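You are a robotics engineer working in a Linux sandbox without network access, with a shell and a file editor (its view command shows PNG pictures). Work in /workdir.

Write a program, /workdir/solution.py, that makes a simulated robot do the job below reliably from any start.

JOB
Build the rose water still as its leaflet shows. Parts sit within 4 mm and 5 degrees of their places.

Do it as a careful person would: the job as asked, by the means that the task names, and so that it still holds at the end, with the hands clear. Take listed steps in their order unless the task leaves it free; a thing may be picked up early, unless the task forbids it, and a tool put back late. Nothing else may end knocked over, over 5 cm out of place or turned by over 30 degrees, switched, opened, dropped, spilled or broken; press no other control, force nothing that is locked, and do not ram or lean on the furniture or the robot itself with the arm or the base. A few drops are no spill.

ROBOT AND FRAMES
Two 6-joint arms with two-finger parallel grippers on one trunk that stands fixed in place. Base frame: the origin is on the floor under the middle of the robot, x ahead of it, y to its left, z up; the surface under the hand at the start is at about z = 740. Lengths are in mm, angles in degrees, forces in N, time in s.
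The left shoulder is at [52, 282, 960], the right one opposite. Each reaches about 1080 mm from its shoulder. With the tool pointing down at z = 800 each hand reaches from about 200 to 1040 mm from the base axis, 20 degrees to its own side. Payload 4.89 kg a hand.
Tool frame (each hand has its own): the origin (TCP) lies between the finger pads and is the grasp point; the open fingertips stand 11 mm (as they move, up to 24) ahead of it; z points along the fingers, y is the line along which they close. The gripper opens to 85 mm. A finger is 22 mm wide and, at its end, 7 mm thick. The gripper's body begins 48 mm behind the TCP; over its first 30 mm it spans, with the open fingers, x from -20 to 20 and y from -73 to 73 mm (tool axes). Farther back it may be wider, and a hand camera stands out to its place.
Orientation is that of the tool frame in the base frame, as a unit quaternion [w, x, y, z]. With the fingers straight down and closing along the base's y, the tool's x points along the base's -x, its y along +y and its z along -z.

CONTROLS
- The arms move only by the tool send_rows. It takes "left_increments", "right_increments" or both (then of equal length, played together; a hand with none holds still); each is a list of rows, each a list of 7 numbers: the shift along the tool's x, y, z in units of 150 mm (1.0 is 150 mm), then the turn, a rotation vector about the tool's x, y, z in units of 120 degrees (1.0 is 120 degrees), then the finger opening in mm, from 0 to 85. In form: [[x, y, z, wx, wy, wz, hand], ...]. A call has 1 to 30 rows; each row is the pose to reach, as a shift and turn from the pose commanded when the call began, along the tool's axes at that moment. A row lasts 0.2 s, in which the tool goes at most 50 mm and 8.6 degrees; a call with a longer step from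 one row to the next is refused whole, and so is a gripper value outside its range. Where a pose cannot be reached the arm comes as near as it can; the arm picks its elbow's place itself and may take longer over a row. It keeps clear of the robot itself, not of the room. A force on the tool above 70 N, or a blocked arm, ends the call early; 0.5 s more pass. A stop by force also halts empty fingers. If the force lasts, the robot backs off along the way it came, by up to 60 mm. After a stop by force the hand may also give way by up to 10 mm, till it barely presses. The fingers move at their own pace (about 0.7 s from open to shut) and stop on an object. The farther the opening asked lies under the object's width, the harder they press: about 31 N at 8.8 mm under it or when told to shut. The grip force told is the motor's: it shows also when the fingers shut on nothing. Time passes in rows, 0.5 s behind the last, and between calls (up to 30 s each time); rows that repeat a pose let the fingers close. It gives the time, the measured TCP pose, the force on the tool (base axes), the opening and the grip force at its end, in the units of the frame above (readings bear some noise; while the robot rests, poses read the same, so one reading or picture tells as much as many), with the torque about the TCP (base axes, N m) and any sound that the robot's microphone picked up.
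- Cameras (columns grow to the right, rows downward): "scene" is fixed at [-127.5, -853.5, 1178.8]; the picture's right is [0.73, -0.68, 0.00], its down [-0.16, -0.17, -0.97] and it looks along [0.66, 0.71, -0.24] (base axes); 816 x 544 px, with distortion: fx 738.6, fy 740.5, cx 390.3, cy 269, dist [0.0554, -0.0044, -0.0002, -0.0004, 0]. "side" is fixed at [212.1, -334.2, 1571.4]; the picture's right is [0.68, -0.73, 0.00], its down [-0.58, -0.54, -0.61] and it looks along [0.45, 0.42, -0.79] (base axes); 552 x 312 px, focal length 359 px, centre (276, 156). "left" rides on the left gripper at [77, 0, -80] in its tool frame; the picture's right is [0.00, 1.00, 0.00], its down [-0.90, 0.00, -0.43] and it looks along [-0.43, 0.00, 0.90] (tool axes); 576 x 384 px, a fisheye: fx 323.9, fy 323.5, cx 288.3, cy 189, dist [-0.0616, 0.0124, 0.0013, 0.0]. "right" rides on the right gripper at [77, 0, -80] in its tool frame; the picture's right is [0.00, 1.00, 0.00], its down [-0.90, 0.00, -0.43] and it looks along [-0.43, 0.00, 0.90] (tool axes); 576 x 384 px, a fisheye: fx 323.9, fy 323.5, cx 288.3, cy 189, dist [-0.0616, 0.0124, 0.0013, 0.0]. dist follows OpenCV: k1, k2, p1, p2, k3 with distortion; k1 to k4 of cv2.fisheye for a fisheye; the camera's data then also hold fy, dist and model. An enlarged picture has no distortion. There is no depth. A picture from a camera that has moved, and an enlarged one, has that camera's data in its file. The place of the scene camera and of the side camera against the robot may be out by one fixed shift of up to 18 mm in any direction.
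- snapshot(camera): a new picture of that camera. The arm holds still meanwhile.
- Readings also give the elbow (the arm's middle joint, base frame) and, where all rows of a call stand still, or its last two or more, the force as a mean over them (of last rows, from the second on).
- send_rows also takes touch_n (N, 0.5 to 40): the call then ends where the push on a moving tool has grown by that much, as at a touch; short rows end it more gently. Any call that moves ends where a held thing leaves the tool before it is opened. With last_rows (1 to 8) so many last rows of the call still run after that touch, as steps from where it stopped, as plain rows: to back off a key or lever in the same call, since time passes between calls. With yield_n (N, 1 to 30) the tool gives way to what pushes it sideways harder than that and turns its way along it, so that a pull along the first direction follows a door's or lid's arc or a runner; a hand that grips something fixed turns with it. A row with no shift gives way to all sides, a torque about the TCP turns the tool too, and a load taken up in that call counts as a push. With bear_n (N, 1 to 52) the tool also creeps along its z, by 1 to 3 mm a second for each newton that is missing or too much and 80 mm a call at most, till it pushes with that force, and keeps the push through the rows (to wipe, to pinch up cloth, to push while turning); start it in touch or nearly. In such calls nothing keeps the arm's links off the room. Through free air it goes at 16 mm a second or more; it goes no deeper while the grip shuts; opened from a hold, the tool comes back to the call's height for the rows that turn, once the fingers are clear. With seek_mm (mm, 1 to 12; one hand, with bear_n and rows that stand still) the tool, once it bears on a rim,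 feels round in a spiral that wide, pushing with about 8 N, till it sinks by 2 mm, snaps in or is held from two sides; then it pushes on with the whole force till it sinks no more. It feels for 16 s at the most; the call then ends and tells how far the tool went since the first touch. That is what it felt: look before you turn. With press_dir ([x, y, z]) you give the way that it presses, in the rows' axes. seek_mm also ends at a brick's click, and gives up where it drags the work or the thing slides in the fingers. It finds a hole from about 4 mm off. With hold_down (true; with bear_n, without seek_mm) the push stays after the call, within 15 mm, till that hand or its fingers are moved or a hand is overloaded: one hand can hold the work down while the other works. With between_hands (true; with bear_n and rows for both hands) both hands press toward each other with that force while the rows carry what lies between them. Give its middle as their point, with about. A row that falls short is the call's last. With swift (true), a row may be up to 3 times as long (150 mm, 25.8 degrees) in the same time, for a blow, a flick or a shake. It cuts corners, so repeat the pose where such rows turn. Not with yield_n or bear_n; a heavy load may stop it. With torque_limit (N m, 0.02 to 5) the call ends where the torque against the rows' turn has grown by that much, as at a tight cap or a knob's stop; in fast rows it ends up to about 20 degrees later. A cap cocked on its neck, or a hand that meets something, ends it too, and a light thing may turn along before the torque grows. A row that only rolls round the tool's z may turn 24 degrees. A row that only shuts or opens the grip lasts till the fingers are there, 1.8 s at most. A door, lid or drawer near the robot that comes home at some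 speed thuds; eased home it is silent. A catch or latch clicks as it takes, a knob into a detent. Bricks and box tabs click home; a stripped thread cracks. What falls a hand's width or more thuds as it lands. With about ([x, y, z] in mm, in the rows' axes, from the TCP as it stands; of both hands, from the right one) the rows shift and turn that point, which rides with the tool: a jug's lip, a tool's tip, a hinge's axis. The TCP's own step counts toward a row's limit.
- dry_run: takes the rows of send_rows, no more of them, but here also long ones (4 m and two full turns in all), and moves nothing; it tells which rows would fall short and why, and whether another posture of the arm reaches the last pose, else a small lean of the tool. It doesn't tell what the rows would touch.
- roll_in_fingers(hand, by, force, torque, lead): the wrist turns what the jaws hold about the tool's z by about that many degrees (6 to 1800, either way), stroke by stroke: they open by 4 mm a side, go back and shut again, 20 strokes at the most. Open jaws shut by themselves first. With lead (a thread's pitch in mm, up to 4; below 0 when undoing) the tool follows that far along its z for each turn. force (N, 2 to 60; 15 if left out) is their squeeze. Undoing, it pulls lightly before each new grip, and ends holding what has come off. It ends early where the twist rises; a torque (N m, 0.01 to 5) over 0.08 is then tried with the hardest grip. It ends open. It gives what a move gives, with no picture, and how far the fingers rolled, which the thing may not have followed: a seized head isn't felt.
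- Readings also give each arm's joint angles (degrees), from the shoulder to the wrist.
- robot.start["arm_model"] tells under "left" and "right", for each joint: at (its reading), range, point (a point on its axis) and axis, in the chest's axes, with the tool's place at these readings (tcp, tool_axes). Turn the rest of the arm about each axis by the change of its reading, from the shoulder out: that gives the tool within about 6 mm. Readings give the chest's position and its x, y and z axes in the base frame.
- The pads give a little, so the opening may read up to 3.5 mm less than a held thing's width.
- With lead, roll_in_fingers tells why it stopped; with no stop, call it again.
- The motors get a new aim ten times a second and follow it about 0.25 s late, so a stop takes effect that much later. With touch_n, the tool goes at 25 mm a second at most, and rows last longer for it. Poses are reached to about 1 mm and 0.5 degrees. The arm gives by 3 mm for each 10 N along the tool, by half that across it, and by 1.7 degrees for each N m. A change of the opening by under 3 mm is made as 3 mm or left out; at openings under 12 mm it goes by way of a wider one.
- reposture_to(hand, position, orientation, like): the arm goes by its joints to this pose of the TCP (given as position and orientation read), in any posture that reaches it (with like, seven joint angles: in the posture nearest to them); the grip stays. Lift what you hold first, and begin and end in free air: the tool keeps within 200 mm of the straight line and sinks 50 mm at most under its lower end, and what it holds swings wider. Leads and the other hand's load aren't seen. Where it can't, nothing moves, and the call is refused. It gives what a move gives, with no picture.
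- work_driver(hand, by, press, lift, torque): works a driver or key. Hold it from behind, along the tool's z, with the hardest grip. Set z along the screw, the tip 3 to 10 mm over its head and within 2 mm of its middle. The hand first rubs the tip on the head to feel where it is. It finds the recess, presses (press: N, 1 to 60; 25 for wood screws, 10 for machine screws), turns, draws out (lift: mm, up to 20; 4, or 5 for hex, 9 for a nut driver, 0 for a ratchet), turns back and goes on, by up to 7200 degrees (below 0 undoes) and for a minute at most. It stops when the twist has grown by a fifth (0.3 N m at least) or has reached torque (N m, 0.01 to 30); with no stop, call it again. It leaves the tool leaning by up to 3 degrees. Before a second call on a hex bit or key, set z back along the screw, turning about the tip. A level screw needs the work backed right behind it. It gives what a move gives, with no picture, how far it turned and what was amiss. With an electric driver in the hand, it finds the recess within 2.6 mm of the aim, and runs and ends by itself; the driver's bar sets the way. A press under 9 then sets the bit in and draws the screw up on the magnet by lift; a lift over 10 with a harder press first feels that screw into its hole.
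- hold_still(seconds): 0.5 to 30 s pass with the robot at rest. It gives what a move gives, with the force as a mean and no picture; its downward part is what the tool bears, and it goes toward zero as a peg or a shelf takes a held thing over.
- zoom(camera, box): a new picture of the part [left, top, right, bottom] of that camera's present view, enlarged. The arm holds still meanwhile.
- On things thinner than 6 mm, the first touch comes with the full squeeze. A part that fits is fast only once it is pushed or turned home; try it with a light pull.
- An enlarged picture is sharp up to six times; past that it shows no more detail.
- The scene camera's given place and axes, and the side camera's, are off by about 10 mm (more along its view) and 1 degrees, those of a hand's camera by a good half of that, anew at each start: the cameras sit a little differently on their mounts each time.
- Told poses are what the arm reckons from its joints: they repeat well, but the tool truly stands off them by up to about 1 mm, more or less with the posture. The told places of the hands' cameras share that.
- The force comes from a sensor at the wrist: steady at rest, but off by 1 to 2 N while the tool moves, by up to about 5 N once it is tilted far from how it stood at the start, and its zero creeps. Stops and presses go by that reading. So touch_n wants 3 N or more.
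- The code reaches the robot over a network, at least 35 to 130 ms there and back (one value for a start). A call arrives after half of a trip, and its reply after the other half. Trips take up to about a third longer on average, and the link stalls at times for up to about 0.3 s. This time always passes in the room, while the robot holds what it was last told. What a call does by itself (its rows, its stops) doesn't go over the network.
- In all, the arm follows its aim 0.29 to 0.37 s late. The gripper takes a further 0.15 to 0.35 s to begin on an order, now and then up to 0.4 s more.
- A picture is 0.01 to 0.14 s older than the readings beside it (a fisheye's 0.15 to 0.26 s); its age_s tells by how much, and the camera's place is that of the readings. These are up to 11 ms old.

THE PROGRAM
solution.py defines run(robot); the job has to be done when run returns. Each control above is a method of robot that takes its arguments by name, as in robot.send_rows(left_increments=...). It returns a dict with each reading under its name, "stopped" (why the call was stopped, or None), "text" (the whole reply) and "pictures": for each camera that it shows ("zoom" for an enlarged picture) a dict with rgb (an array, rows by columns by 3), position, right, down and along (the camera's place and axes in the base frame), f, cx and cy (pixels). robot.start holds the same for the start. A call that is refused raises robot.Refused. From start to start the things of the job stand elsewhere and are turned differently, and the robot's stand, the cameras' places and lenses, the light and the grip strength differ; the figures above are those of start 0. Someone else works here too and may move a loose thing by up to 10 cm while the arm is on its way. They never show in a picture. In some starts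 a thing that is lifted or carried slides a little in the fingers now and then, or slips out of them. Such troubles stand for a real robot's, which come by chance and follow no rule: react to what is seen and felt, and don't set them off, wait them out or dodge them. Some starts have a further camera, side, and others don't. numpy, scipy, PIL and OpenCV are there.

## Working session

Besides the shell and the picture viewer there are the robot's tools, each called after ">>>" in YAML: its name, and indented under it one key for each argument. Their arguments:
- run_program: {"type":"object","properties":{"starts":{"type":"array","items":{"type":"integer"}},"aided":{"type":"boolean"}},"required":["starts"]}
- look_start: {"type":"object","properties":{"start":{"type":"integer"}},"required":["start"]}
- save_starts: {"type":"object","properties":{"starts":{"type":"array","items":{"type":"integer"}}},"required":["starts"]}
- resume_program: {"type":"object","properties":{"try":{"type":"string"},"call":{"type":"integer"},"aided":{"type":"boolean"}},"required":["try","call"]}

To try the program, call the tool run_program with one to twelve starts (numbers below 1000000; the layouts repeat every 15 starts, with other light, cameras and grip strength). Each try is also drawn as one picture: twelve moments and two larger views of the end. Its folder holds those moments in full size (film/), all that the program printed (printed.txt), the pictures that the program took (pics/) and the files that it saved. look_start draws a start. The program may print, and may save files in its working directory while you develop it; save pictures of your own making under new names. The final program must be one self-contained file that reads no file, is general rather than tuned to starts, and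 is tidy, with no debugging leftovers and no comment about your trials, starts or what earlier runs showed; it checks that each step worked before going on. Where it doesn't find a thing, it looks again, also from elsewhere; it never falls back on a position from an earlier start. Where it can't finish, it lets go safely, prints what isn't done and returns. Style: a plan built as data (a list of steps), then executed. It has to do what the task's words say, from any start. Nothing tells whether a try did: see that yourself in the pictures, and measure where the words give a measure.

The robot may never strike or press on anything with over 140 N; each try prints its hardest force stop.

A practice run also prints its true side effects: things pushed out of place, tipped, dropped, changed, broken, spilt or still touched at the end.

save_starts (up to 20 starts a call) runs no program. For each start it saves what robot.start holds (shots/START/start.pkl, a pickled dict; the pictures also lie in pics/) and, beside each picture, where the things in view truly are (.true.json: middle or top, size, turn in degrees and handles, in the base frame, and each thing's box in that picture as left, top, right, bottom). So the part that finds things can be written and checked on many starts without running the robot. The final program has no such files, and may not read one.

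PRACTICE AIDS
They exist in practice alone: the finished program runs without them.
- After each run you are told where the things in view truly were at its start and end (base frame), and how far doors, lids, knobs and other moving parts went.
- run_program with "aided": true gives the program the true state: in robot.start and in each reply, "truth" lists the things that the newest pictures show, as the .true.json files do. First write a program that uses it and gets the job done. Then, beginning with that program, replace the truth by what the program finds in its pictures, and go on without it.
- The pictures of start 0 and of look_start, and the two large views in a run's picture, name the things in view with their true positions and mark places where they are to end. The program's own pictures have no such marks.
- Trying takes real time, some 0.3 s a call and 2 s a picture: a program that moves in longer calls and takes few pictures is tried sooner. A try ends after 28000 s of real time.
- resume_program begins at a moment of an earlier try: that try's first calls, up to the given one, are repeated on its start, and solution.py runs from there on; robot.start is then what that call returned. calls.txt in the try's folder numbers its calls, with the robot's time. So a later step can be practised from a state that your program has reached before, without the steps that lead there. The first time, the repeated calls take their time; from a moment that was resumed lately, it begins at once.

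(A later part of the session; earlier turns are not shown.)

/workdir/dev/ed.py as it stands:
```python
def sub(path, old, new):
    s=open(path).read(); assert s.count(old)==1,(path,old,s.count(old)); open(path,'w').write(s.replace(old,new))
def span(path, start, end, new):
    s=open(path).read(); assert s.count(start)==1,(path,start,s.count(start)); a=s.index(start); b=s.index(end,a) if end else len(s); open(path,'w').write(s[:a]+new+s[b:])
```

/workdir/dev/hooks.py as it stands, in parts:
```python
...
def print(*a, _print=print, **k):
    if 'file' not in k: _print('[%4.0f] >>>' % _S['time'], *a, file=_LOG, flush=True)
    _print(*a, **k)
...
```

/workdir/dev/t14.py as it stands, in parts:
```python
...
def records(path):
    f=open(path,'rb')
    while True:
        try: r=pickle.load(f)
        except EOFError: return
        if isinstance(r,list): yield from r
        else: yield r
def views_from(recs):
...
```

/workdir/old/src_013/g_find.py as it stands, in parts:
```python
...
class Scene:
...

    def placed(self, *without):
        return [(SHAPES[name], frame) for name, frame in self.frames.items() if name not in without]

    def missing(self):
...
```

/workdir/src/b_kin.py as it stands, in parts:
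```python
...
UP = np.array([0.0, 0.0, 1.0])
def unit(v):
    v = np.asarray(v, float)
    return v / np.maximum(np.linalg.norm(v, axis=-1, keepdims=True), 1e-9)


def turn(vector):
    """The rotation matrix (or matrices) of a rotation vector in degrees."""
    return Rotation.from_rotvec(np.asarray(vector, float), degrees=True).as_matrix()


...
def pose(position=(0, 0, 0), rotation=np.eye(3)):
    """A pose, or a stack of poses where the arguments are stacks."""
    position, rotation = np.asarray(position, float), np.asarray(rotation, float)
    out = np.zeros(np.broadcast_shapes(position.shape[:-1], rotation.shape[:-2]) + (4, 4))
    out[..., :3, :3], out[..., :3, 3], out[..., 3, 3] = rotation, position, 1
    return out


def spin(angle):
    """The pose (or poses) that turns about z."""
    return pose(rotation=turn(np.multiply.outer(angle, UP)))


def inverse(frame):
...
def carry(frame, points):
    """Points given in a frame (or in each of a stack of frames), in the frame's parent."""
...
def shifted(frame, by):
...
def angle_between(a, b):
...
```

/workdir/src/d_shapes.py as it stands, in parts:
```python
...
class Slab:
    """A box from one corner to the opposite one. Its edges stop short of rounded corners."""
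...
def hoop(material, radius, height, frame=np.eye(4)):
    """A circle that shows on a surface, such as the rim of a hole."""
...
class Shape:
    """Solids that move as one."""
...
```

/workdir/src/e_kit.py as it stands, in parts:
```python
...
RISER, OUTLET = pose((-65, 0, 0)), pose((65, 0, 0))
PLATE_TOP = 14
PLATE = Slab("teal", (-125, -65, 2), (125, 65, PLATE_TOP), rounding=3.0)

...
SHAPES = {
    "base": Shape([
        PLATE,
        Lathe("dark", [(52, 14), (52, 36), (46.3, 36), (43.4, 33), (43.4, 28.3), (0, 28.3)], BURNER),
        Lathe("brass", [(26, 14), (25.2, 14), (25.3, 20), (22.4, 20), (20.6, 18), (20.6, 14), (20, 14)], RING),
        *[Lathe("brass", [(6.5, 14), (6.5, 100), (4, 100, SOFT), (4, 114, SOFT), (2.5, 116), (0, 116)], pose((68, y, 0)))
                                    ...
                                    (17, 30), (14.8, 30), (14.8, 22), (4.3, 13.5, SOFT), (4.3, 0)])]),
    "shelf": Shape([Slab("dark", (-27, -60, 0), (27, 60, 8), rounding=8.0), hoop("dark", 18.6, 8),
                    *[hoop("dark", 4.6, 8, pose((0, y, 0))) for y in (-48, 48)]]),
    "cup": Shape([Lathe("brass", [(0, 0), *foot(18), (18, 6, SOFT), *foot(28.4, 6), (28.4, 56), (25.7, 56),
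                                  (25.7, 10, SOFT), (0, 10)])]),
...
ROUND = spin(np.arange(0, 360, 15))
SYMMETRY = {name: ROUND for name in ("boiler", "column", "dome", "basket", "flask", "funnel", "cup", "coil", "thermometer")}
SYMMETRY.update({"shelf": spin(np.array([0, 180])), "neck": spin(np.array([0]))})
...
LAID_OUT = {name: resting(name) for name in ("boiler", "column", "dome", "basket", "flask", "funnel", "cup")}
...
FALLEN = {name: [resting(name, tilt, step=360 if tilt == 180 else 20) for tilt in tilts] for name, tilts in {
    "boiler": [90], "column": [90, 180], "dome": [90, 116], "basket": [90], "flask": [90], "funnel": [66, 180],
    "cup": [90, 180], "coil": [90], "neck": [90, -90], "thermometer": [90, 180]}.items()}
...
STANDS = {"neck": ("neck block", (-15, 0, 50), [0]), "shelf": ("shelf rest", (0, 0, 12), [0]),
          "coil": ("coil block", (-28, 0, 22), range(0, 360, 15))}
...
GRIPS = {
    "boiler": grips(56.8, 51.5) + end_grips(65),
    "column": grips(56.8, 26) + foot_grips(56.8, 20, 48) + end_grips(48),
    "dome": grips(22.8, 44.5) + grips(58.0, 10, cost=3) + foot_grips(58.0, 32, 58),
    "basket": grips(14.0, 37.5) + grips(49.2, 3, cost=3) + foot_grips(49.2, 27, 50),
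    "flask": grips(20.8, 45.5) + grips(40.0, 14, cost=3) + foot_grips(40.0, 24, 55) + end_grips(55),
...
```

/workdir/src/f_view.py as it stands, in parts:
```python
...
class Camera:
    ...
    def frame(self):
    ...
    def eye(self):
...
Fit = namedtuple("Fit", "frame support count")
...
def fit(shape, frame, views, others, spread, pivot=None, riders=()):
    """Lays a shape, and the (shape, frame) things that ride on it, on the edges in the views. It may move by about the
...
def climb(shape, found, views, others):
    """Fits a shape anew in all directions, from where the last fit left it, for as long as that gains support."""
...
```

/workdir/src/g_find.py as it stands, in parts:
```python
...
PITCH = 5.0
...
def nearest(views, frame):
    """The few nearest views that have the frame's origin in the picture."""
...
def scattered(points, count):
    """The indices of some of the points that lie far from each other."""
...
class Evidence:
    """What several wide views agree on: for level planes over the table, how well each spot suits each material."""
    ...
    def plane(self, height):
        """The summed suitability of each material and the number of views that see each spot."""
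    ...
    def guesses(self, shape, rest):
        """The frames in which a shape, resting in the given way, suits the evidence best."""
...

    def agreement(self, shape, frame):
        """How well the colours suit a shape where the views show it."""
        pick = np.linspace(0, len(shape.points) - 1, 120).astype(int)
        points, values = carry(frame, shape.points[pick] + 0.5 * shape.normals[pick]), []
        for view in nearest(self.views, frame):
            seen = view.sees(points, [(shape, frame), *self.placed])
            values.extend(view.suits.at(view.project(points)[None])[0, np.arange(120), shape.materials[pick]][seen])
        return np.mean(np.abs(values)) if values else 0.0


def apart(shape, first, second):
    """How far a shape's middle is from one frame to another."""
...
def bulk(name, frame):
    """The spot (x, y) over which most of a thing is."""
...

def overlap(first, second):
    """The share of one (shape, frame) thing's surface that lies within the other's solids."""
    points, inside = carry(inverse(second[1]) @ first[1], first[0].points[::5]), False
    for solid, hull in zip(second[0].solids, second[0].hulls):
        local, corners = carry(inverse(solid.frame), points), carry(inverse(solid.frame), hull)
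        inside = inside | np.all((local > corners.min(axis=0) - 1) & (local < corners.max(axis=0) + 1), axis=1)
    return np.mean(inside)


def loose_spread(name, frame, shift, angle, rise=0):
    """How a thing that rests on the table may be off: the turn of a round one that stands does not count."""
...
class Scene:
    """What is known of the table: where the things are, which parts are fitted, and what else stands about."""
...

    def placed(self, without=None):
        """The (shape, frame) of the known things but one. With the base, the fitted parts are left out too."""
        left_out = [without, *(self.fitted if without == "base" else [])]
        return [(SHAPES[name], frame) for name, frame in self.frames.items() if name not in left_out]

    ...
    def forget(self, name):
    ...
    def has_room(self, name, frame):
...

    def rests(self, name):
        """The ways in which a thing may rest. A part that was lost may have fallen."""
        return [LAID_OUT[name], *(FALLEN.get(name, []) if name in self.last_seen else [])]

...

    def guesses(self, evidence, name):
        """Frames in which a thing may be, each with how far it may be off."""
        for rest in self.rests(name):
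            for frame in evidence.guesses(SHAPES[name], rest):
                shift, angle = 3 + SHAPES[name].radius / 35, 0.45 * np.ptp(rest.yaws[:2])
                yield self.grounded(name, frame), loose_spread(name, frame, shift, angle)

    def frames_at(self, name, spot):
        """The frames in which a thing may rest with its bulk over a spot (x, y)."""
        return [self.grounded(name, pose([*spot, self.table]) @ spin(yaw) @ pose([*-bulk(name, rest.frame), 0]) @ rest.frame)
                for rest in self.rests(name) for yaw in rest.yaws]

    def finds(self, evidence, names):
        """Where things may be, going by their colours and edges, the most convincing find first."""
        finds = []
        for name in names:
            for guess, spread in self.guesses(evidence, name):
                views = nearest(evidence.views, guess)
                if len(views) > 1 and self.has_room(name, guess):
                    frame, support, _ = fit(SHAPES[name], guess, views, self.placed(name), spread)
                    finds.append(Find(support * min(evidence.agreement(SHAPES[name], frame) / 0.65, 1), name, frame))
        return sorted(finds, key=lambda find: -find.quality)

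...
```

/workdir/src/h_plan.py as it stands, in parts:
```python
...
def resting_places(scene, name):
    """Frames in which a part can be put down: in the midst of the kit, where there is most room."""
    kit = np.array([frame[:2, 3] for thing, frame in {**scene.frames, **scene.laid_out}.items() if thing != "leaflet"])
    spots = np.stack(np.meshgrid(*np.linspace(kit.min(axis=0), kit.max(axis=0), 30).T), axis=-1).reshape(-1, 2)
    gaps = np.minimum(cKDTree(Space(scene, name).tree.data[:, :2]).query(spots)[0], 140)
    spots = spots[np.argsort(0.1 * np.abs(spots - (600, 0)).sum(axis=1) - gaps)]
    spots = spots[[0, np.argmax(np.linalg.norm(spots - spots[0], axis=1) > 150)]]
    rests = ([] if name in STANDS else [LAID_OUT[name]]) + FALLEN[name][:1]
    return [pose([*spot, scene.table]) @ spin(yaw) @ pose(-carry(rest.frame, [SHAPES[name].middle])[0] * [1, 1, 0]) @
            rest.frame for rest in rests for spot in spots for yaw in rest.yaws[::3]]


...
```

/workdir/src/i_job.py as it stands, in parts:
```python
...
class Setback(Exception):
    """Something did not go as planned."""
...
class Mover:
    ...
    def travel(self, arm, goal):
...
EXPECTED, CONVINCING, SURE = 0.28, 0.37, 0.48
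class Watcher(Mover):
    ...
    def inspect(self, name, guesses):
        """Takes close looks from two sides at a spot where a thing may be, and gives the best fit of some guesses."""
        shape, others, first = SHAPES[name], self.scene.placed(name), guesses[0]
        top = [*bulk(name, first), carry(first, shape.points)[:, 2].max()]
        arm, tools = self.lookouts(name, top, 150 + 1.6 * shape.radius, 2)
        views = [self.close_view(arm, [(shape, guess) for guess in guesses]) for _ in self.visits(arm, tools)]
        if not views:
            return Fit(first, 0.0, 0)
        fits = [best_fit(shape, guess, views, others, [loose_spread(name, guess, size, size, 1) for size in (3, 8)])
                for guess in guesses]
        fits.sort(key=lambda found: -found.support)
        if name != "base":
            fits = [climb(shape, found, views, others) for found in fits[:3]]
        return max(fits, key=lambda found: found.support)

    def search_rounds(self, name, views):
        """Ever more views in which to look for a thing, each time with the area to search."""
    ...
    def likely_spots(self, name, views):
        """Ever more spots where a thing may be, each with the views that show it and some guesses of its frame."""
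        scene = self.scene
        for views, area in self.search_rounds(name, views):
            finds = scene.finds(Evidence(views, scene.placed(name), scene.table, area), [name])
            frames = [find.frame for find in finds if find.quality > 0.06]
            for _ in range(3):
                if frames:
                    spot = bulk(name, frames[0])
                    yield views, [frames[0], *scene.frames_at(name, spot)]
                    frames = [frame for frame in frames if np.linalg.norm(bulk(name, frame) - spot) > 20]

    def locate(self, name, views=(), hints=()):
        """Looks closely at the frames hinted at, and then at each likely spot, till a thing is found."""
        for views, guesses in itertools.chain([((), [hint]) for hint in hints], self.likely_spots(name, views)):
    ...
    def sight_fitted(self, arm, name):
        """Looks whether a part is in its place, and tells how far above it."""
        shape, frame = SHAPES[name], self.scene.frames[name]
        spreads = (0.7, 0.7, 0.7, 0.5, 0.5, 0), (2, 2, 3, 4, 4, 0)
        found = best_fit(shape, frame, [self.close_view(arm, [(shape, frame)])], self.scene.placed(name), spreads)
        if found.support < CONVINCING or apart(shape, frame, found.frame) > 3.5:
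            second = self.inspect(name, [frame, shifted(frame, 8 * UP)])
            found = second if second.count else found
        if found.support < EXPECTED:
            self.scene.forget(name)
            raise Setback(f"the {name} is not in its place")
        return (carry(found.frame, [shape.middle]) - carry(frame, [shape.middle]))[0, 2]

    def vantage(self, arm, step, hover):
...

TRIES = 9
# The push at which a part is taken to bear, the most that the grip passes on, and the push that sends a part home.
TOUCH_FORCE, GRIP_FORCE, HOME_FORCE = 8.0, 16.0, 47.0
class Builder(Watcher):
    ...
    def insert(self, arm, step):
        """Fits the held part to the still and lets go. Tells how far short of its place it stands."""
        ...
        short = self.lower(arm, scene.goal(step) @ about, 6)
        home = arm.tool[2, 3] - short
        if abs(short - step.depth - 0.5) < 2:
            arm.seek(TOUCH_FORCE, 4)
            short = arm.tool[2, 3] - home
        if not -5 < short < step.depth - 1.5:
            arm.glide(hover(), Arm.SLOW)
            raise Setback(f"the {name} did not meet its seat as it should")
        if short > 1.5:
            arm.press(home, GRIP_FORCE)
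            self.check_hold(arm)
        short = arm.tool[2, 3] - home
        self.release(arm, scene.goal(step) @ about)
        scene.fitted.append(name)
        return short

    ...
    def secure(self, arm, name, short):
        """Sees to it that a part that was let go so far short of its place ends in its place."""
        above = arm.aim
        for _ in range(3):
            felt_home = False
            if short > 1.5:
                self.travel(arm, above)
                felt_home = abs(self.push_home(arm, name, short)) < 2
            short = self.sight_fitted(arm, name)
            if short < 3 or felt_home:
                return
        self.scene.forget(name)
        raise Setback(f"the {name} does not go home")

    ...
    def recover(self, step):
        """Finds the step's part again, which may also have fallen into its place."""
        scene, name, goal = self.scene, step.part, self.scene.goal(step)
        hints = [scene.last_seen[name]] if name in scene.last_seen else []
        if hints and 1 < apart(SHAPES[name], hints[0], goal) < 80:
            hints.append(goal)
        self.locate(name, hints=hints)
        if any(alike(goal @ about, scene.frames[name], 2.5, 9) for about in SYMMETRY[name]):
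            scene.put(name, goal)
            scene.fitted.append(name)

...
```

```bash
cd /workdir; cat dev/t14.py | head -30; cp -r src old/src_017; cat > /tmp/e.py <<'E'
exec(open('dev/ed.py').read())
sub('src/g_find.py','''    def agreement(self, shape, frame):''','''    def tumbles(self, shape):
        """Frames in any attitude in which a shape suits the evidence, by a random search of many at once."""
        random, some = np.random.default_rng(0), scattered(shape.points, 48)
        material = np.bincount(shape.materials).argmax()
        planes = [self.plane(height) for height in range(0, 128, 8)]
        volume = np.array([(suits[material] + 0.2) / (count + 0.7) for suits, count in planes], np.float32) ** 2
        hull = shape.points[some] - shape.middle
        probes = np.vstack([0.9 * hull, hull + 12 * unit(shape.normals[some] + unit(hull))])

        def score(frames):
            cells = (carry(frames, probes) - [*self.spots[0, 0], self.table]) / [PITCH, PITCH, 8]
            on, off = np.split(ndimage.map_coordinates(volume, cells.T[::-1], order=1, mode="nearest"), 2)
            return on.mean(axis=0) - 0.7 * off.mean(axis=0) + 0.2 * np.minimum(cells[:, :len(hull), 2].min(axis=1), 0)

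        likely = volume[1:8].ravel().astype(float) ** 3
        layer, row, column = np.unravel_index(random.choice(len(likely), 6000, p=likely / likely.sum()), volume.shape)
        frames = pose(np.insert(self.spots[row, column], 2, self.table + 8 + 8 * layer, axis=1),
                      Rotation.from_quat(random.normal(size=(len(row), 4))).as_matrix())
        scores = score(frames)
        for size in np.geomspace(16, 2.5, 60):
            shift, twist = size * random.normal(size=(2, len(frames), 3))
            tries = pose(frames[:, :3, 3] + 0.5 * shift, turn(twist) @ frames[:, :3, :3])
            gains = np.maximum(score(tries) - scores, 0)
            frames[gains > 0], scores = tries[gains > 0], scores + gains
            best = np.argsort(-scores)[:len(scores) * 15 // 16]
            frames, scores = frames[best], scores[best]
        frames = frames @ pose(-shape.middle)
        return frames[scattered(carry(frames, [shape.middle + shape.radius * way for way in (UP, -UP)]).reshape(-1, 6), 12)]

    def agreement(self, shape, frame):''')
E
python3 /tmp/e.py
cat > dev/t28.py <<'E'
exec(open('dev/t14.py').read())
for p in sys.argv[1:]:
    seen=set()
    for r in records(f'runs/{p}/log.pkl'):
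        if r['who']!='finds' or r['name'] in seen or r['name'] not in GRIPS: continue
        name=r['name']; seen.add(name); shape=SHAPES[name]; sc=Scene(); sc.__dict__.update(r['scene'])
        views=views_from(r['views'],Wide); t0=time.time()
        placed=[(SHAPES[n],f) for n,f in sc.frames.items() if n not in (name,STANDS.get(name,[0])[0])]
        ev=Evidence(views,placed,sc.table,r['area']); fr=ev.tumbles(shape); t1=time.time()
        out=[]
        for i,g in enumerate(fr):
            vs=nearest(views,g)
            if len(vs)<2 or not sc.has_room(name,g): continue
            f=fit(shape,g,vs,sc.placed(name),(5,5,5,12,12,12))
            out.append((f.support*min(ev.agreement(shape,f.frame)/.65,1),i,np.linalg.norm(carry(g,[shape.middle])[0]-r['truth']['centre']),angle_between(g[:3,2],UP),np.linalg.norm(carry(f.frame,[shape.middle])[0]-r['truth']['centre']),angle_between(f.frame[:3,2],UP)))
        out.sort(reverse=True)
        print(p[-6:],name[:6],'true tilt',r['truth']['tilt'],'%.0fs %.0fs'%(t1-t0,time.time()-t1),' | '.join('%.2f #%d e%.0f/%.0f>e%.0f/%.0f'%o for o in out[:4]),flush=True)
E
```

```text
exec(open('dev/common.py').read())
def records(path):
    f=open(path,'rb')
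    while True:
        try: r=pickle.load(f)
        except EOFError: return
        if isinstance(r,list): yield from r
        else: yield r
def views_from(recs):
    out=[]
    for r in recs:
        a=FakeArm(r['hand']); a.tool=r['tool']; a.width=r['width']; a.mount=r['mount']; a.load=Load(*r['load'][:2],None) if r['load'] else None
        p=dict(r['pic'])
        if 'jpg' in p: p['rgb']=cv2.imdecode(p['jpg'],1)
        out.append((Wide if p.get("model")=="fisheye" else View)(p,a,a.load)); out[-1].rgb=p['rgb']
    return out
```

```bash
cd /workdir; sed -i 's/views_from(r\[.views.\],Wide)/views_from(r["views"])/' dev/t28.py; (timeout 560 python3 dev/t28.py 017_start6 017_start2 017_start0 017_start4 > /tmp/a.txt 2>&1 & timeout 560 python3 dev/t28.py 017_start1 017_start3 017_start5 > /tmp/b.txt 2>&1; wait); cat /tmp/a.txt /tmp/b.txt
```

```text
start6 boiler true tilt 50 1s 2s 0.53 #6 e1/50>e2/50 | 0.53 #11 e5/63>e2/50 | 0.53 #0 e2/64>e2/50 | 0.52 #9 e9/73>e1/50
start2 column true tilt 180 1s 2s 0.53 #1 e6/156>e1/179 | 0.53 #10 e4/169>e1/180 | 0.53 #7 e3/172>e1/180 | 0.53 #11 e4/172>e1/180
start2 shelf true tilt 170 1s 2s 0.73 #6 e3/175>e1/170 | 0.73 #11 e7/173>e1/170 | 0.73 #0 e4/169>e1/170 | 0.72 #4 e5/157>e1/170
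start2 neck true tilt 15 2s 1s 0.25 #6 e19/88>e23/86 | 0.24 #2 e5/31>e5/20 | 0.23 #1 e19/134>e19/122 | 0.21 #7 e20/52>e19/41
start0 flask true tilt 0 4s 2s 0.34 #10 e3/15>e4/5 | 0.33 #2 e4/24>e4/5 | 0.32 #8 e6/12>e4/4 | 0.32 #6 e5/23>e6/6
start0 shelf true tilt 16 2s 2s 0.76 #8 e10/177>e0/164 | 0.76 #2 e4/177>e0/164 | 0.76 #5 e11/164>e0/164 | 0.75 #10 e7/175>e0/164
start0 cup true tilt 167 1s 1s 0.61 #7 e2/150>e0/167 | 0.61 #9 e10/162>e0/167 | 0.61 #1 e6/173>e0/167 | 0.61 #4 e2/155>e0/167
start0 thermo true tilt 71 1s 2s 0.32 #11 e5/66>e1/72 | 0.32 #3 e11/89>e1/73 | 0.31 #9 e8/73>e1/72 | 0.28 #6 e8/43>e4/64
start4 boiler true tilt 0 1s 2s 0.53 #9 e3/6>e1/1 | 0.53 #11 e2/4>e1/1 | 0.53 #1 e6/11>e1/1 | 0.53 #4 e4/4>e1/1
start4 flask true tilt 0 2s 2s 0.34 #1 e6/14>e2/3 | 0.34 #8 e5/4>e1/0 | 0.34 #4 e3/6>e1/1 | 0.34 #0 e6/9>e1/1
start4 column true tilt 0 1s 1s 0.48 #1 e3/5>e1/0 | 0.41 #7 e6/178>e8/178 | 0.40 #11 e11/162>e5/177 | 0.40 #9 e6/168>e5/177
start4 cup true tilt 90 1s 1s 0.58 #9 e1/102>e1/90 | 0.58 #0 e1/93>e1/90 | 0.58 #8 e2/81>e1/90 | 0.58 #4 e2/94>e1/90
start1 funnel true tilt 65 1s 2s 0.42 #6 e2/76>e1/66 | 0.42 #3 e1/79>e1/66 | 0.42 #10 e4/62>e1/66 | 0.42 #4 e3/56>e1/66
start1 dome true tilt 0 1s 2s 0.57 #11 e4/18>e2/1 | 0.57 #9 e3/19>e1/1 | 0.57 #10 e2/15>e1/1 | 0.56 #0 e3/3>e2/1
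start1 coil true tilt 0 2s 1s 0.21 #0 e536/112>e535/114 | 0.19 #10 e0/35>e6/35 | 0.18 #7 e538/101>e533/100 | 0.16 #4 e549/56>e546/48
start1 neck true tilt 101 2s 0s 0.46 #8 e7/102>e3/103 | 0.15 #3 e35/156>e28/164 | 0.06 #0 e14/7>e9/7
start3 flask true tilt 90 1s 2s 0.24 #11 e5/100>e1/88 | 0.23 #0 e1/84>e1/90 | 0.19 #1 e12/113>e3/112 | 0.18 #4 e3/113>e5/108
start3 column true tilt 180 1s 2s 0.60 #11 e3/166>e1/180 | 0.59 #0 e4/177>e1/180 | 0.59 #7 e6/157>e1/180 | 0.35 #5 e10/156>e1/167
start3 shelf true tilt 0 1s 2s 0.81 #11 e3/167>e1/180 | 0.81 #2 e3/161>e1/180 | 0.81 #4 e6/171>e1/180 | 0.81 #0 e5/179>e1/180
start3 cup true tilt 0 1s 2s 0.64 #6 e2/10>e1/0 | 0.64 #7 e2/4>e1/0 | 0.64 #0 e1/7>e1/0 | 0.63 #11 e3/14>e1/0
start3 coil true tilt 0 2s 1s 0.60 #0 e5/2>e1/1 | 0.45 #8 e3/34>e3/2 | 0.34 #7 e22/130>e26/127 | 0.33 #1 e1/177>e2/172
start5 boiler true tilt 0 1s 2s 0.54 #6 e3/8>e2/1 | 0.54 #7 e2/7>e1/1 | 0.54 #4 e5/13>e1/1 | 0.54 #3 e1/9>e2/1
start5 funnel true tilt 65 1s 1s 0.47 #5 e4/53>e1/65 | 0.46 #0 e2/67>e1/65 | 0.46 #8 e2/52>e1/65 | 0.45 #10 e3/64>e1/65
start5 dome true tilt 0 1s 2s 0.40 #0 e2/3>e3/3 | 0.39 #10 e7/24>e3/2 | 0.32 #4 e9/116>e20/110 | 0.29 #5 e11/107>e15/102
```

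```bash
cd /workdir; grep -h "finds" runs/017_start1/log.txt | cut -c1-170; cat > /tmp/e.py <<'E'
exec(open('dev/ed.py').read())
span('src/g_find.py','    def rests(self, name):','    def finds(self','''    def guesses(self, evidence, name):
        """Frames in which a thing may be, each with how far it may be off. A part that was lost may have fallen."""
        shape, rest = SHAPES[name], LAID_OUT[name]
        for frame in evidence.guesses(shape, rest):
            yield frame, loose_spread(name, frame, 3 + shape.radius / 35, 0.45 * np.ptp(rest.yaws[:2]))
        if name in self.last_seen and name in GRIPS:
            for frame in evidence.tumbles(shape):
                yield frame, (5, 5, 5, 12, 12, 12)

''')
E
python3 /tmp/e.py
cat > dev/t28.py <<'E'
exec(open('dev/t14.py').read())
for p in sys.argv[1:]:
    R=list(records(f'runs/{p}/log.pkl')); count={}
    for k,r in enumerate(R):
        if r['who']!='finds' or r['name'] not in GRIPS or not r['truth']: continue
        name=r['name']; key=name,tuple(r['truth']['centre']); count[key]=count.get(key,0)+1
        if count[key]>2: continue
        shape=SHAPES[name]; sc=Scene(); sc.__dict__.update(r['scene']); sc.last_seen.setdefault(name,None); tc=np.array(r['truth']['centre'])
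        views=views_from(r['views']); t0=time.time()
        placed=[(SHAPES[n],f) for n,f in sc.frames.items() if n not in (name,STANDS.get(name,[0])[0])]
        finds=sc.finds(Evidence(views,placed,sc.table,r['area']),[name]); t1=time.time()
        d=lambda f:np.linalg.norm(carry(f,[shape.middle])[0]-tc)
        out=' | '.join('%.2f e%.0f/%.0f'%(f.quality,d(f.frame),angle_between(f.frame[:3,2],UP)) for f in finds[:3])
        near=[f.frame for f in finds if d(f.frame)<35][:8]
        ins=[q for q in R[k:] if q['who']=='inspect' and q['name']==name and q['truth'] and np.allclose(q['truth']['centre'],tc,atol=2) and d(q['frame'])<40]
        if ins and near:
            q=ins[0]; vs=views_from(q['views']); others=[(SHAPES[n],f) for n,f in q['others']]
            fits=[climb(shape,Fit(g,0,0),vs,others) for g in near]; f=max(fits,key=lambda f:f.support)
            out+='  => %.2f e%.1f/%.0f (%d of %d)'%(f.support,d(f.frame),angle_between(f.frame[:3,2],UP),sum(g.support>f.support-.03 for g in fits),len(fits))
        print(p[1:3]+p[9:],name[:6],'tilt',r['truth']['tilt'],len(views),'v %.0fs %.0fs'%(t1-t0,time.time()-t1),out,flush=True)
E
(timeout 570 python3 dev/t28.py 017_start{6,2,0,4,5} 016_start{3,4} > /tmp/a.txt 2>&1 & timeout 570 python3 dev/t28.py 017_start{1,3} 016_start{5,6,7} > /tmp/b.txt 2>&1; wait); cat /tmp/a.txt /tmp/b.txt
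```

```text
[ 322]    finds021 funnel 5 views 0.39@480,-77/65 0.19@476,-80/180 0.16@473,-82/66 0.14@471,-71/66 0.13@475,-79/65 truth [481.0, -78.0, 752.0] 65
[ 534]    finds072 dome 5 views 0.54@739,484/0 0.21@742,476/115 0.16@732,491/115 0.15@741,473/89 0.14@735,479/115 truth [740.0, 484.0, 769.0] 0
[ 619]    finds122 dome 5 views 0.45@702,394/116 0.27@721,381/116 0.26@720,392/116 0.25@718,378/90 0.24@715,376/116 truth [704.0, 394.0, 764.0] 118
[ 868]    finds189 coil 6 views 0.12@586,-634/0 0.11@390,-643/0 0.11@425,-658/89 0.11@509,-636/0 0.10@493,-657/89 truth [708.0, -227.0, 804.0] 0
[ 941]    finds263 coil 12 views 0.14@389,-644/0 0.12@586,-634/0 0.11@509,-636/0 0.10@493,-657/89 0.09@534,-655/89 truth [708.0, -227.0, 804.0] 0
[1018]    finds338 coil 19 views 0.40@706,-226/0 0.09@390,-642/0 0.08@438,-637/0 0.08@555,-634/0 0.06@509,-633/0 truth [708.0, -227.0, 804.0] 0
[1063]    finds364 coil 6 views 0.12@586,-634/0 0.10@538,-655/89 0.10@504,-656/90 0.09@386,-639/0 0.09@503,-635/0 truth [708.0, -227.0, 804.0] 0
[1133]    finds434 coil 12 views 0.41@706,-227/0 0.13@388,-643/0 0.12@586,-634/0 0.10@538,-655/89 0.10@504,-656/90 truth [708.0, -227.0, 804.0] 0
[1315]    finds468 neck 6 views 0.31@624,216/90 0.14@621,219/89 0.08@614,239/90 0.05@599,268/90 0.03@600,215/89 truth [627.0, 217.0, 751.0] 101
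176 boiler tilt 50 5 v 3s 4s 0.53 e2/50 | 0.53 e2/50 | 0.53 e2/50  => 0.64 e1.5/50 (8 of 8)
176 boiler tilt 50 11 v 5s 4s 0.53 e2/50 | 0.53 e2/50 | 0.53 e2/50  => 0.71 e1.7/50 (8 of 8)
172 column tilt 180 5 v 4s 3s 0.53 e1/179 | 0.53 e1/180 | 0.53 e1/180  => 0.55 e0.7/180 (8 of 8)
172 column tilt 0 5 v 3s 4s 0.41 e4/170 | 0.41 e3/170 | 0.41 e4/178  => 0.66 e0.7/0 (1 of 8)
172 shelf tilt 170 5 v 4s 3s 0.73 e1/170 | 0.73 e1/170 | 0.73 e1/170  => 0.78 e0.7/169 (7 of 8)
172 neck tilt 15 6 v 6s 0s 0.25 e23/86 | 0.24 e5/20 | 0.23 e19/122
172 neck tilt 15 12 v 7s 0s 0.44 e1/15 | 0.27 e4/22 | 0.26 e24/106
170 flask tilt 0 14 v 7s 0s 0.34 e4/5 | 0.33 e4/5 | 0.32 e4/4
170 shelf tilt 16 5 v 4s 3s 0.76 e0/164 | 0.76 e0/164 | 0.76 e0/164  => 0.74 e0.4/165 (6 of 8)
170 cup tilt 167 5 v 3s 4s 0.61 e0/167 | 0.61 e0/167 | 0.61 e0/167  => 0.69 e0.5/167 (8 of 8)
170 thermo tilt 71 5 v 5s 4s 0.32 e1/72 | 0.32 e1/73 | 0.31 e1/72  => 0.58 e0.9/71 (8 of 8)
170 thermo tilt 71 5 v 4s 4s 0.32 e1/74 | 0.32 e1/74 | 0.32 e1/72  => 0.59 e0.9/71 (6 of 8)
174 boiler tilt 0 5 v 4s 5s 0.53 e1/1 | 0.53 e1/1 | 0.53 e1/1  => 0.55 e1.3/0 (8 of 8)
174 flask tilt 0 5 v 4s 4s 0.34 e2/3 | 0.34 e1/0 | 0.34 e1/1  => 0.56 e1.1/0 (8 of 8)
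174 column tilt 0 5 v 4s 4s 0.48 e1/0 | 0.42 e2/0 | 0.41 e8/178  => 0.62 e0.5/0 (2 of 8)
174 cup tilt 90 5 v 3s 4s 0.58 e1/90 | 0.58 e1/90 | 0.58 e1/90  => 0.66 e1.1/90 (6 of 8)
175 boiler tilt 0 5 v 3s 3s 0.54 e2/1 | 0.54 e1/1 | 0.54 e1/1  => 0.62 e1.2/0 (8 of 8)
175 funnel tilt 65 5 v 2s 2s 0.47 e1/65 | 0.46 e1/65 | 0.46 e1/65  => 0.69 e0.8/65 (4 of 8)
175 dome tilt 0 5 v 2s 2s 0.40 e3/3 | 0.39 e3/2 | 0.36 e2/0  => 0.66 e1.7/1 (4 of 8)
175 dome tilt 0 5 v 2s 3s 0.40 e3/3 | 0.39 e3/4 | 0.38 e2/0  => 0.63 e2.0/1 (4 of 8)
163 flask tilt 90 5 v 3s 0s 0.06 e623/75 | 0.06 e616/111 | 0.06 e610/58
163 flask tilt 90 11 v 4s 4s 0.24 e33/62 | 0.23 e30/79 | 0.22 e18/86  => 0.21 e10.6/71 (3 of 8)
163 funnel tilt 16 5 v 2s 0s 0.57 e156/180 | 0.57 e156/180 | 0.56 e156/180
164 boiler tilt 0 5 v 3s 3s 0.52 e1/0 | 0.52 e1/0 | 0.52 e1/0  => 0.56 e0.4/0 (8 of 8)
164 dome tilt 118 5 v 2s 2s 0.43 e1/118 | 0.42 e1/118 | 0.42 e1/118  => 0.65 e0.7/118 (8 of 8)
164 thermo tilt 90 5 v 3s 2s 0.21 e12/79 | 0.20 e11/93 | 0.15 e295/109  => 0.60 e0.9/90 (4 of 6)
164 thermo tilt 90 11 v 4s 2s 0.32 e2/94 | 0.27 e928/115 | 0.23 e376/126  => 0.59 e0.5/90 (2 of 8)
171 funnel tilt 65 5 v 3s 4s 0.42 e1/66 | 0.42 e1/66 | 0.42 e1/66  => 0.69 e1.0/65 (8 of 8)
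171 dome tilt 0 5 v 3s 4s 0.57 e2/1 | 0.57 e1/1 | 0.57 e1/1  => 0.75 e1.4/0 (5 of 8)
171 dome tilt 118 5 v 4s 3s 0.51 e2/118 | 0.50 e2/118 | 0.49 e2/118  => 0.59 e1.1/117 (8 of 8)
171 coil tilt 0 6 v 4s 0s 0.21 e535/114 | 0.19 e6/35 | 0.18 e533/100  => 0.20 e1.0/23 (1 of 1)
171 coil tilt 0 12 v 5s 3s 0.44 e3/1 | 0.43 e3/1 | 0.41 e3/1  => 0.67 e0.8/0 (6 of 8)
171 neck tilt 101 6 v 4s 2s 0.46 e3/103 | 0.15 e28/164 | 0.08 e48/0  => 0.56 e1.5/102 (1 of 3)
173 flask tilt 90 5 v 4s 4s 0.24 e1/88 | 0.23 e1/90 | 0.19 e3/112  => 0.43 e0.8/91 (2 of 8)
173 column tilt 180 5 v 3s 4s 0.60 e1/180 | 0.59 e1/180 | 0.59 e1/180  => 0.67 e0.5/180 (4 of 8)
173 shelf tilt 0 5 v 3s 3s 0.81 e1/180 | 0.81 e1/180 | 0.81 e1/180  => 0.74 e0.7/180 (8 of 8)
173 cup tilt 0 5 v 3s 4s 0.64 e1/0 | 0.64 e1/0 | 0.64 e1/0  => 0.83 e0.8/0 (7 of 8)
173 coil tilt 0 6 v 4s 3s 0.60 e1/1 | 0.57 e1/0 | 0.45 e3/2  => 0.79 e0.5/0 (3 of 8)
165 flask tilt 0 5 v 4s 5s 0.33 e1/1 | 0.33 e1/1 | 0.32 e0/1  => 0.58 e0.4/0 (8 of 8)
165 flask tilt 90 5 v 3s 4s 0.32 e1/88 | 0.17 e7/128 | 0.17 e4/23  => 0.42 e1.2/90 (1 of 8)
165 column tilt 0 5 v 3s 3s 0.34 e5/177 | 0.34 e4/177 | 0.34 e5/177  => 0.64 e0.9/0 (1 of 8)
165 basket tilt 0 5 v 3s 0s 0.45 e2/0 | 0.15 e294/149 | 0.12 e145/135  => 0.77 e1.3/0 (1 of 1)
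167 boiler tilt 0 5 v 4s 4s 0.49 e1/0 | 0.49 e1/0 | 0.49 e1/1  => 0.66 e1.2/0 (8 of 8)
167 dome tilt 118 5 v 3s 4s 0.41 e2/118 | 0.40 e2/118 | 0.38 e2/118  => 0.64 e1.5/118 (8 of 8)
167 dome tilt 118 11 v 5s 3s 0.41 e2/118 | 0.38 e2/118 | 0.38 e2/118  => 0.63 e1.4/117 (7 of 8)
```

```bash
cd /workdir; cat > /tmp/e.py <<'E'
exec(open('dev/ed.py').read())
span('src/g_find.py','    def guesses(self, evidence, name):','    def finds(self','''    def rests(self, name):
        """The ways in which a thing may rest. A part that was lost may have fallen."""
        return [LAID_OUT[name], *(FALLEN.get(name, []) if name in self.last_seen else [])]

    def grounded(self, name, frame):
        """A frame on the table, lifted onto the still's plate if a part there would be over it."""
        if name in FALLEN and "base" in self.frames:
            middle = carry(inverse(self.frames["base"]) @ frame, [SHAPES[name].middle])[0]
            return shifted(frame, np.all(np.abs(middle[:2]) < PLATE.half[:2]) * PLATE_TOP * UP)
        return frame

    def guesses(self, evidence, name):
        """Frames in which a thing may be, each with how far it may be off."""
        shape, rests = SHAPES[name], self.rests(name)
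        for rest in rests:
            for frame in evidence.guesses(shape, rest):
                shift, angle = 3 + shape.radius / 35, 0.45 * np.ptp(rest.yaws[:2])
                yield self.grounded(name, frame), loose_spread(name, frame, shift, angle)
        for frame in evidence.tumbles(shape) if len(rests) > 1 else []:
            yield frame, (5, 5, 5, 12, 12, 12)

    def frames_at(self, name, spot):
        """The frames in which a thing may rest with its bulk over a spot (x, y)."""
        frames = [self.grounded(name, centred(name, rest, yaw, [*spot, self.table]))
                  for rest in self.rests(name) for yaw in rest.yaws]
        return [frame for frame in frames if self.has_room(name, frame)]

''')
sub('src/g_find.py','''def overlap(first, second):''','''def centred(name, rest, yaw, point):
    """The frame of a thing that rests, turned by a yaw, with its bulk over a point."""
    return pose(point) @ spin(yaw) @ pose([*-bulk(name, rest.frame), 0]) @ rest.frame


def overlap(first, second):''')
sub('src/g_find.py','''        return frames[scattered(carry(frames, [shape.middle + shape.radius * way for way in (UP, -UP)]).reshape(-1, 6), 12)]''',
'''        return frames[scattered(carry(frames, shape.points[some[:3]]).reshape(-1, 9), 16)]''')
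sub('src/h_plan.py','''    return [pose([*spot, scene.table]) @ spin(yaw) @ pose(-carry(rest.frame, [SHAPES[name].middle])[0] * [1, 1, 0]) @
            rest.frame for rest in rests for spot in spots for yaw in rest.yaws[::3]]''',
'''    return [centred(name, rest, yaw, [*spot, scene.table])
            for rest in rests for spot in spots for yaw in rest.yaws[::3]]''')
# shelf the same from both faces
sub('src/e_kit.py','''    "shelf": Shape([Slab("dark", (-27, -60, 0), (27, 60, 8), rounding=8.0), hoop("dark", 18.6, 8),
                    *[hoop("dark", 4.6, 8, pose((0, y, 0))) for y in (-48, 48)]]),''',
'''    "shelf": Shape([Slab("dark", (-27, -60, 0), (27, 60, 8), rounding=8.0),
                    *[hoop("dark", radius, 8, face @ pose((0, y, 0)))
                      for radius, y in ((18.6, 0), (4.6, -48), (4.6, 48)) for face in SHELF_FACES]]),''')
sub('src/e_kit.py','''PLATE_TOP = 14
''','''SHELF_FACES = np.eye(4), pose(8 * UP, turn([0, 180, 0]))
PLATE_TOP = 14
''')
span('src/e_kit.py','SYMMETRY = {name','Rest = ','''SYMMETRY = dict.fromkeys(["boiler", "column", "dome", "basket", "flask", "funnel", "cup", "coil", "thermometer"], ROUND)
SYMMETRY["shelf"] = np.array([face @ spin(yaw) for face in SHELF_FACES for yaw in (0, 180)])
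SYMMETRY["neck"] = np.eye(4)[None]

''')
# looking
sub('src/i_job.py','''        scene = self.scene
        for views, area in self.search_rounds(name, views):
            finds = scene.finds(Evidence(views, scene.placed(name), scene.table, area), [name])
            frames = [find.frame for find in finds if find.quality > 0.06]
            for _ in range(3):
                if frames:
                    spot = bulk(name, frames[0])
                    yield views, [frames[0], *scene.frames_at(name, spot)]
                    frames = [frame for frame in frames if np.linalg.norm(bulk(name, frame) - spot) > 20]
''','''        scene = self.scene
        masked = scene.placed(name, *STANDS.get(name, ())[:1])
        for views, area in self.search_rounds(name, views):
            finds = scene.finds(Evidence(views, masked, scene.table, area), [name])
            frames = np.array([find.frame for find in finds if find.quality > 0.06])
            for _ in range(3):
                if len(frames):
                    spots = np.array([bulk(name, frame) for frame in frames])
                    near = np.linalg.norm(spots - spots[0], axis=1) < 25
                    yield views, [*frames[near][:8], *scene.frames_at(name, spots[0])]
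                    frames = frames[~near]
''')
sub('src/g_find.py','''    def placed(self, without=None):
        """The (shape, frame) of the known things but one. With the base, the fitted parts are left out too."""
        left_out = [without, *(self.fitted if without == "base" else [])]''','''    def placed(self, *without):
        """The (shape, frame) of the known things but some. With the base, the fitted parts are left out too."""
        left_out = [*without, *(self.fitted if "base" in without else [])]''')
sub('src/i_job.py','for found in fits[:3]]','for found in fits[:4]]')
sub('src/i_job.py','''            second = self.inspect(name, [frame, shifted(frame, 8 * UP)])
            found = second if second.count else found
        if found.support < EXPECTED:
            self.scene.forget(name)
            raise Setback(f"the {name} is not in its place")
        return (carry(found.frame, [shape.middle]) - carry(frame, [shape.middle]))[0, 2]''',
'''            second = self.inspect(name, [frame, shifted(frame, 8 * UP)])
            found = second if second.count else found
        off = (carry(found.frame, [shape.middle]) - carry(frame, [shape.middle]))[0]
        if found.support < CONVINCING or np.hypot(*off[:2]) > 5 or off[2] < -4:
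            self.scene.forget(name)
            raise Setback(f"the {name} is not in its place")
        return off[2]''')
sub('src/i_job.py','''            if short > 1.5:
                self.travel(arm, above)''','''            if short >= SEATED:
                self.travel(arm, above)''')
sub('src/i_job.py','if short < 3 or felt_home:','if short < SEATED or felt_home:')
sub('src/i_job.py','''TRIES = 9
''','''TRIES = 12
# How far above its place a part may seem to stand and still count as seated.
SEATED = 2.8
''')
sub('src/i_job.py','''        hints = [scene.last_seen[name]] if name in scene.last_seen else []
        if hints and 1 < apart(SHAPES[name], hints[0], goal) < 80:
            hints.append(goal)
        self.locate''','''        hints = [scene.last_seen[name]] if name in scene.last_seen else []
        hints += [seat for last in hints for seat in (goal, scene.laid_out.get(name, last))
                  if 1 < apart(SHAPES[name], last, seat) < 80]
        self.locate''')
E
python3 /tmp/e.py; grep -n "FINGER_GAP" src/*.py; grep -h -A12 "sight_fitted neck" runs/01[4-7]*/log.txt | grep -E "sight_fitted neck|inspect +neck|climb +neck" | cut -c1-140 | awk '{print}' | head -40
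```

```text
src/h_plan.py:8:FINGER_GAP, DROP = 11.0, 6.0
src/h_plan.py:99:            tools, opening = np.concatenate(np.array(path)[:, able]), grip.width + FINGER_GAP
src/i_job.py:289:        arm.set_opening(option.grip.width + FINGER_GAP)
src/i_job.py:301:            arm.set_opening(option.grip.width + FINGER_GAP)
src/i_job.py:317:        taker.set_opening(handover.grip.width + 2 * FINGER_GAP)
src/i_job.py:325:            leaver.set_opening(handover.grip.width + 2 * FINGER_GAP)
src/i_job.py:348:        arm.set_opening(arm.width + FINGER_GAP)
[ 688]    fit051 sight_fitted neck   sup 0.64*/0.64 n189 d[-0.  -0.1  0.1] a0.1 err [-1.  -0.  -0.2] tilt 0
[ 589]    fit050 sight_fitted neck   sup 0.61*/0.60 n209 d[0.4 0.5 0.3] a0.3 err [ 1.1  0.5 -0.3] tilt 0
[ 628]    fit050 sight_fitted neck   sup 0.52/0.58* n221 d[-0.  -0.2  0.8] a1.7 err [-1.  -0.2 -0.1] tilt 2
[ 720]    fit061 sight_fitted neck   sup 0.50/0.54* n226 d[-1.  -0.2  2.8] a2.2 err [-0.6 -0.2  2.4] tilt 2
[ 616]    fit050 sight_fitted neck   sup 0.61*/0.60 n208 d[-0.1  0.1  0.3] a0.1 err [-0.4 -0.9 -0.5] tilt 0
[ 662]    fit050 sight_fitted neck   sup 0.46/0.56* n140 d[ 0.1 -0.6  2.1] a2.2 err [0.1 0.7 1.2] tilt 2
[ 653]    fit060 sight_fitted neck   sup 0.60*/0.59 n202 d[ 0.  -0.4  0.3] a0.2 err [-0.4 -0.4 -0.3] tilt 0
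[ 612]    fit050 sight_fitted neck   sup 0.51*/0.52 n189 d[-0.   0.5  0. ] a0.2 err [-0.5  0.5 -0.4] tilt 0
[ 829]    fit069 sight_fitted neck   sup 0.30/0.38* n166 d[-0.7 -0.1  2.1] a2.1 err [-0.9 -0.9 -4.2] tilt 2
[ 840]    fit070 inspect     neck   sup 0.36/0.56* n430 d[0.7 0.5 6.1] a7.3 err [ 0.5 -0.3 -0.1] tilt 7
[ 840]    fit071 inspect     neck   sup 0.24/0.54* n432 d[ 0.7  0.6 -1.9] a7.2 err [ 0.5 -0.2 -0.1] tilt 7
[ 875]    fit072 sight_fitted neck   sup 0.29/0.36* n159 d[-1.6  1.4  2.1] a0.6 err [-1.8  0.5 -4.2] tilt 1
[ 886]    fit073 inspect     neck   sup 0.36/0.53* n436 d[0.9 0.7 6.6] a6.9 err [ 0.7 -0.1  0.3] tilt 7
[ 886]    fit074 inspect     neck   sup 0.24/0.53* n436 d[ 0.9  0.7 -1.4] a6.9 err [ 0.7 -0.1  0.3] tilt 7
[ 921]    fit075 sight_fitted neck   sup 0.31*/0.29 n154 d[-0.  -0.7 -0.1] a0.1 err [-0.2 -1.5 -6.3] tilt 0
[ 932]    fit076 inspect     neck   sup 0.35/0.52* n430 d[0.9 0.3 6.3] a7.1 err [ 0.7 -0.5  0.1] tilt 7
[ 932]    fit077 inspect     neck   sup 0.23/0.51* n433 d[ 0.9  0.3 -1.7] a7.1 err [ 0.7 -0.5  0.1] tilt 7
[ 943]    fit078 inspect     neck   sup 0.36/0.53* n435 d[0.9 0.4 6.4] a7.1 err [ 0.7 -0.4  0.2] tilt 7
[ 983]    fit085 sight_fitted neck   sup 0.53*/0.56 n217 d[-0.1  0.3  0.7] a0.1 err [1.  0.2 0.4] tilt 0
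[ 816]    fit073 sight_fitted neck   sup 0.60/0.65* n215 d[1.6 1.1 1.7] a0.4 err [0.  1.3 0.2] tilt 0
[ 754]    fit058 sight_fitted neck   sup 0.50/0.63* n148 d[0.9 0.2 2.2] a2.6 err [-0.1  0.5  1.3] tilt 3
[ 873]    fit081 sight_fitted neck   sup 0.54*/0.55 n227 d[-0.4 -0.7  0.9] a0.1 err [-0.  -0.3  0.5] tilt 0
[ 865]    fit143 sight_fitted neck   sup 0.56*/0.56 n210 d[ 0.4 -0.4  0.3] a0.2 err [ 1.5 -0.5  0. ] tilt 0
[1214]    fit238 sight_fitted neck   sup 0.67*/0.68 n189 d[ 0.5 -0.2  0.6] a0.1 err [ 0.2  0.4 -0.1] tilt 0
[ 967]    fit178 sight_fitted neck   sup 0.53*/0.54 n227 d[0.1 0.1 0.5] a0.2 err [0.9 0.2 0.1] tilt 0
```

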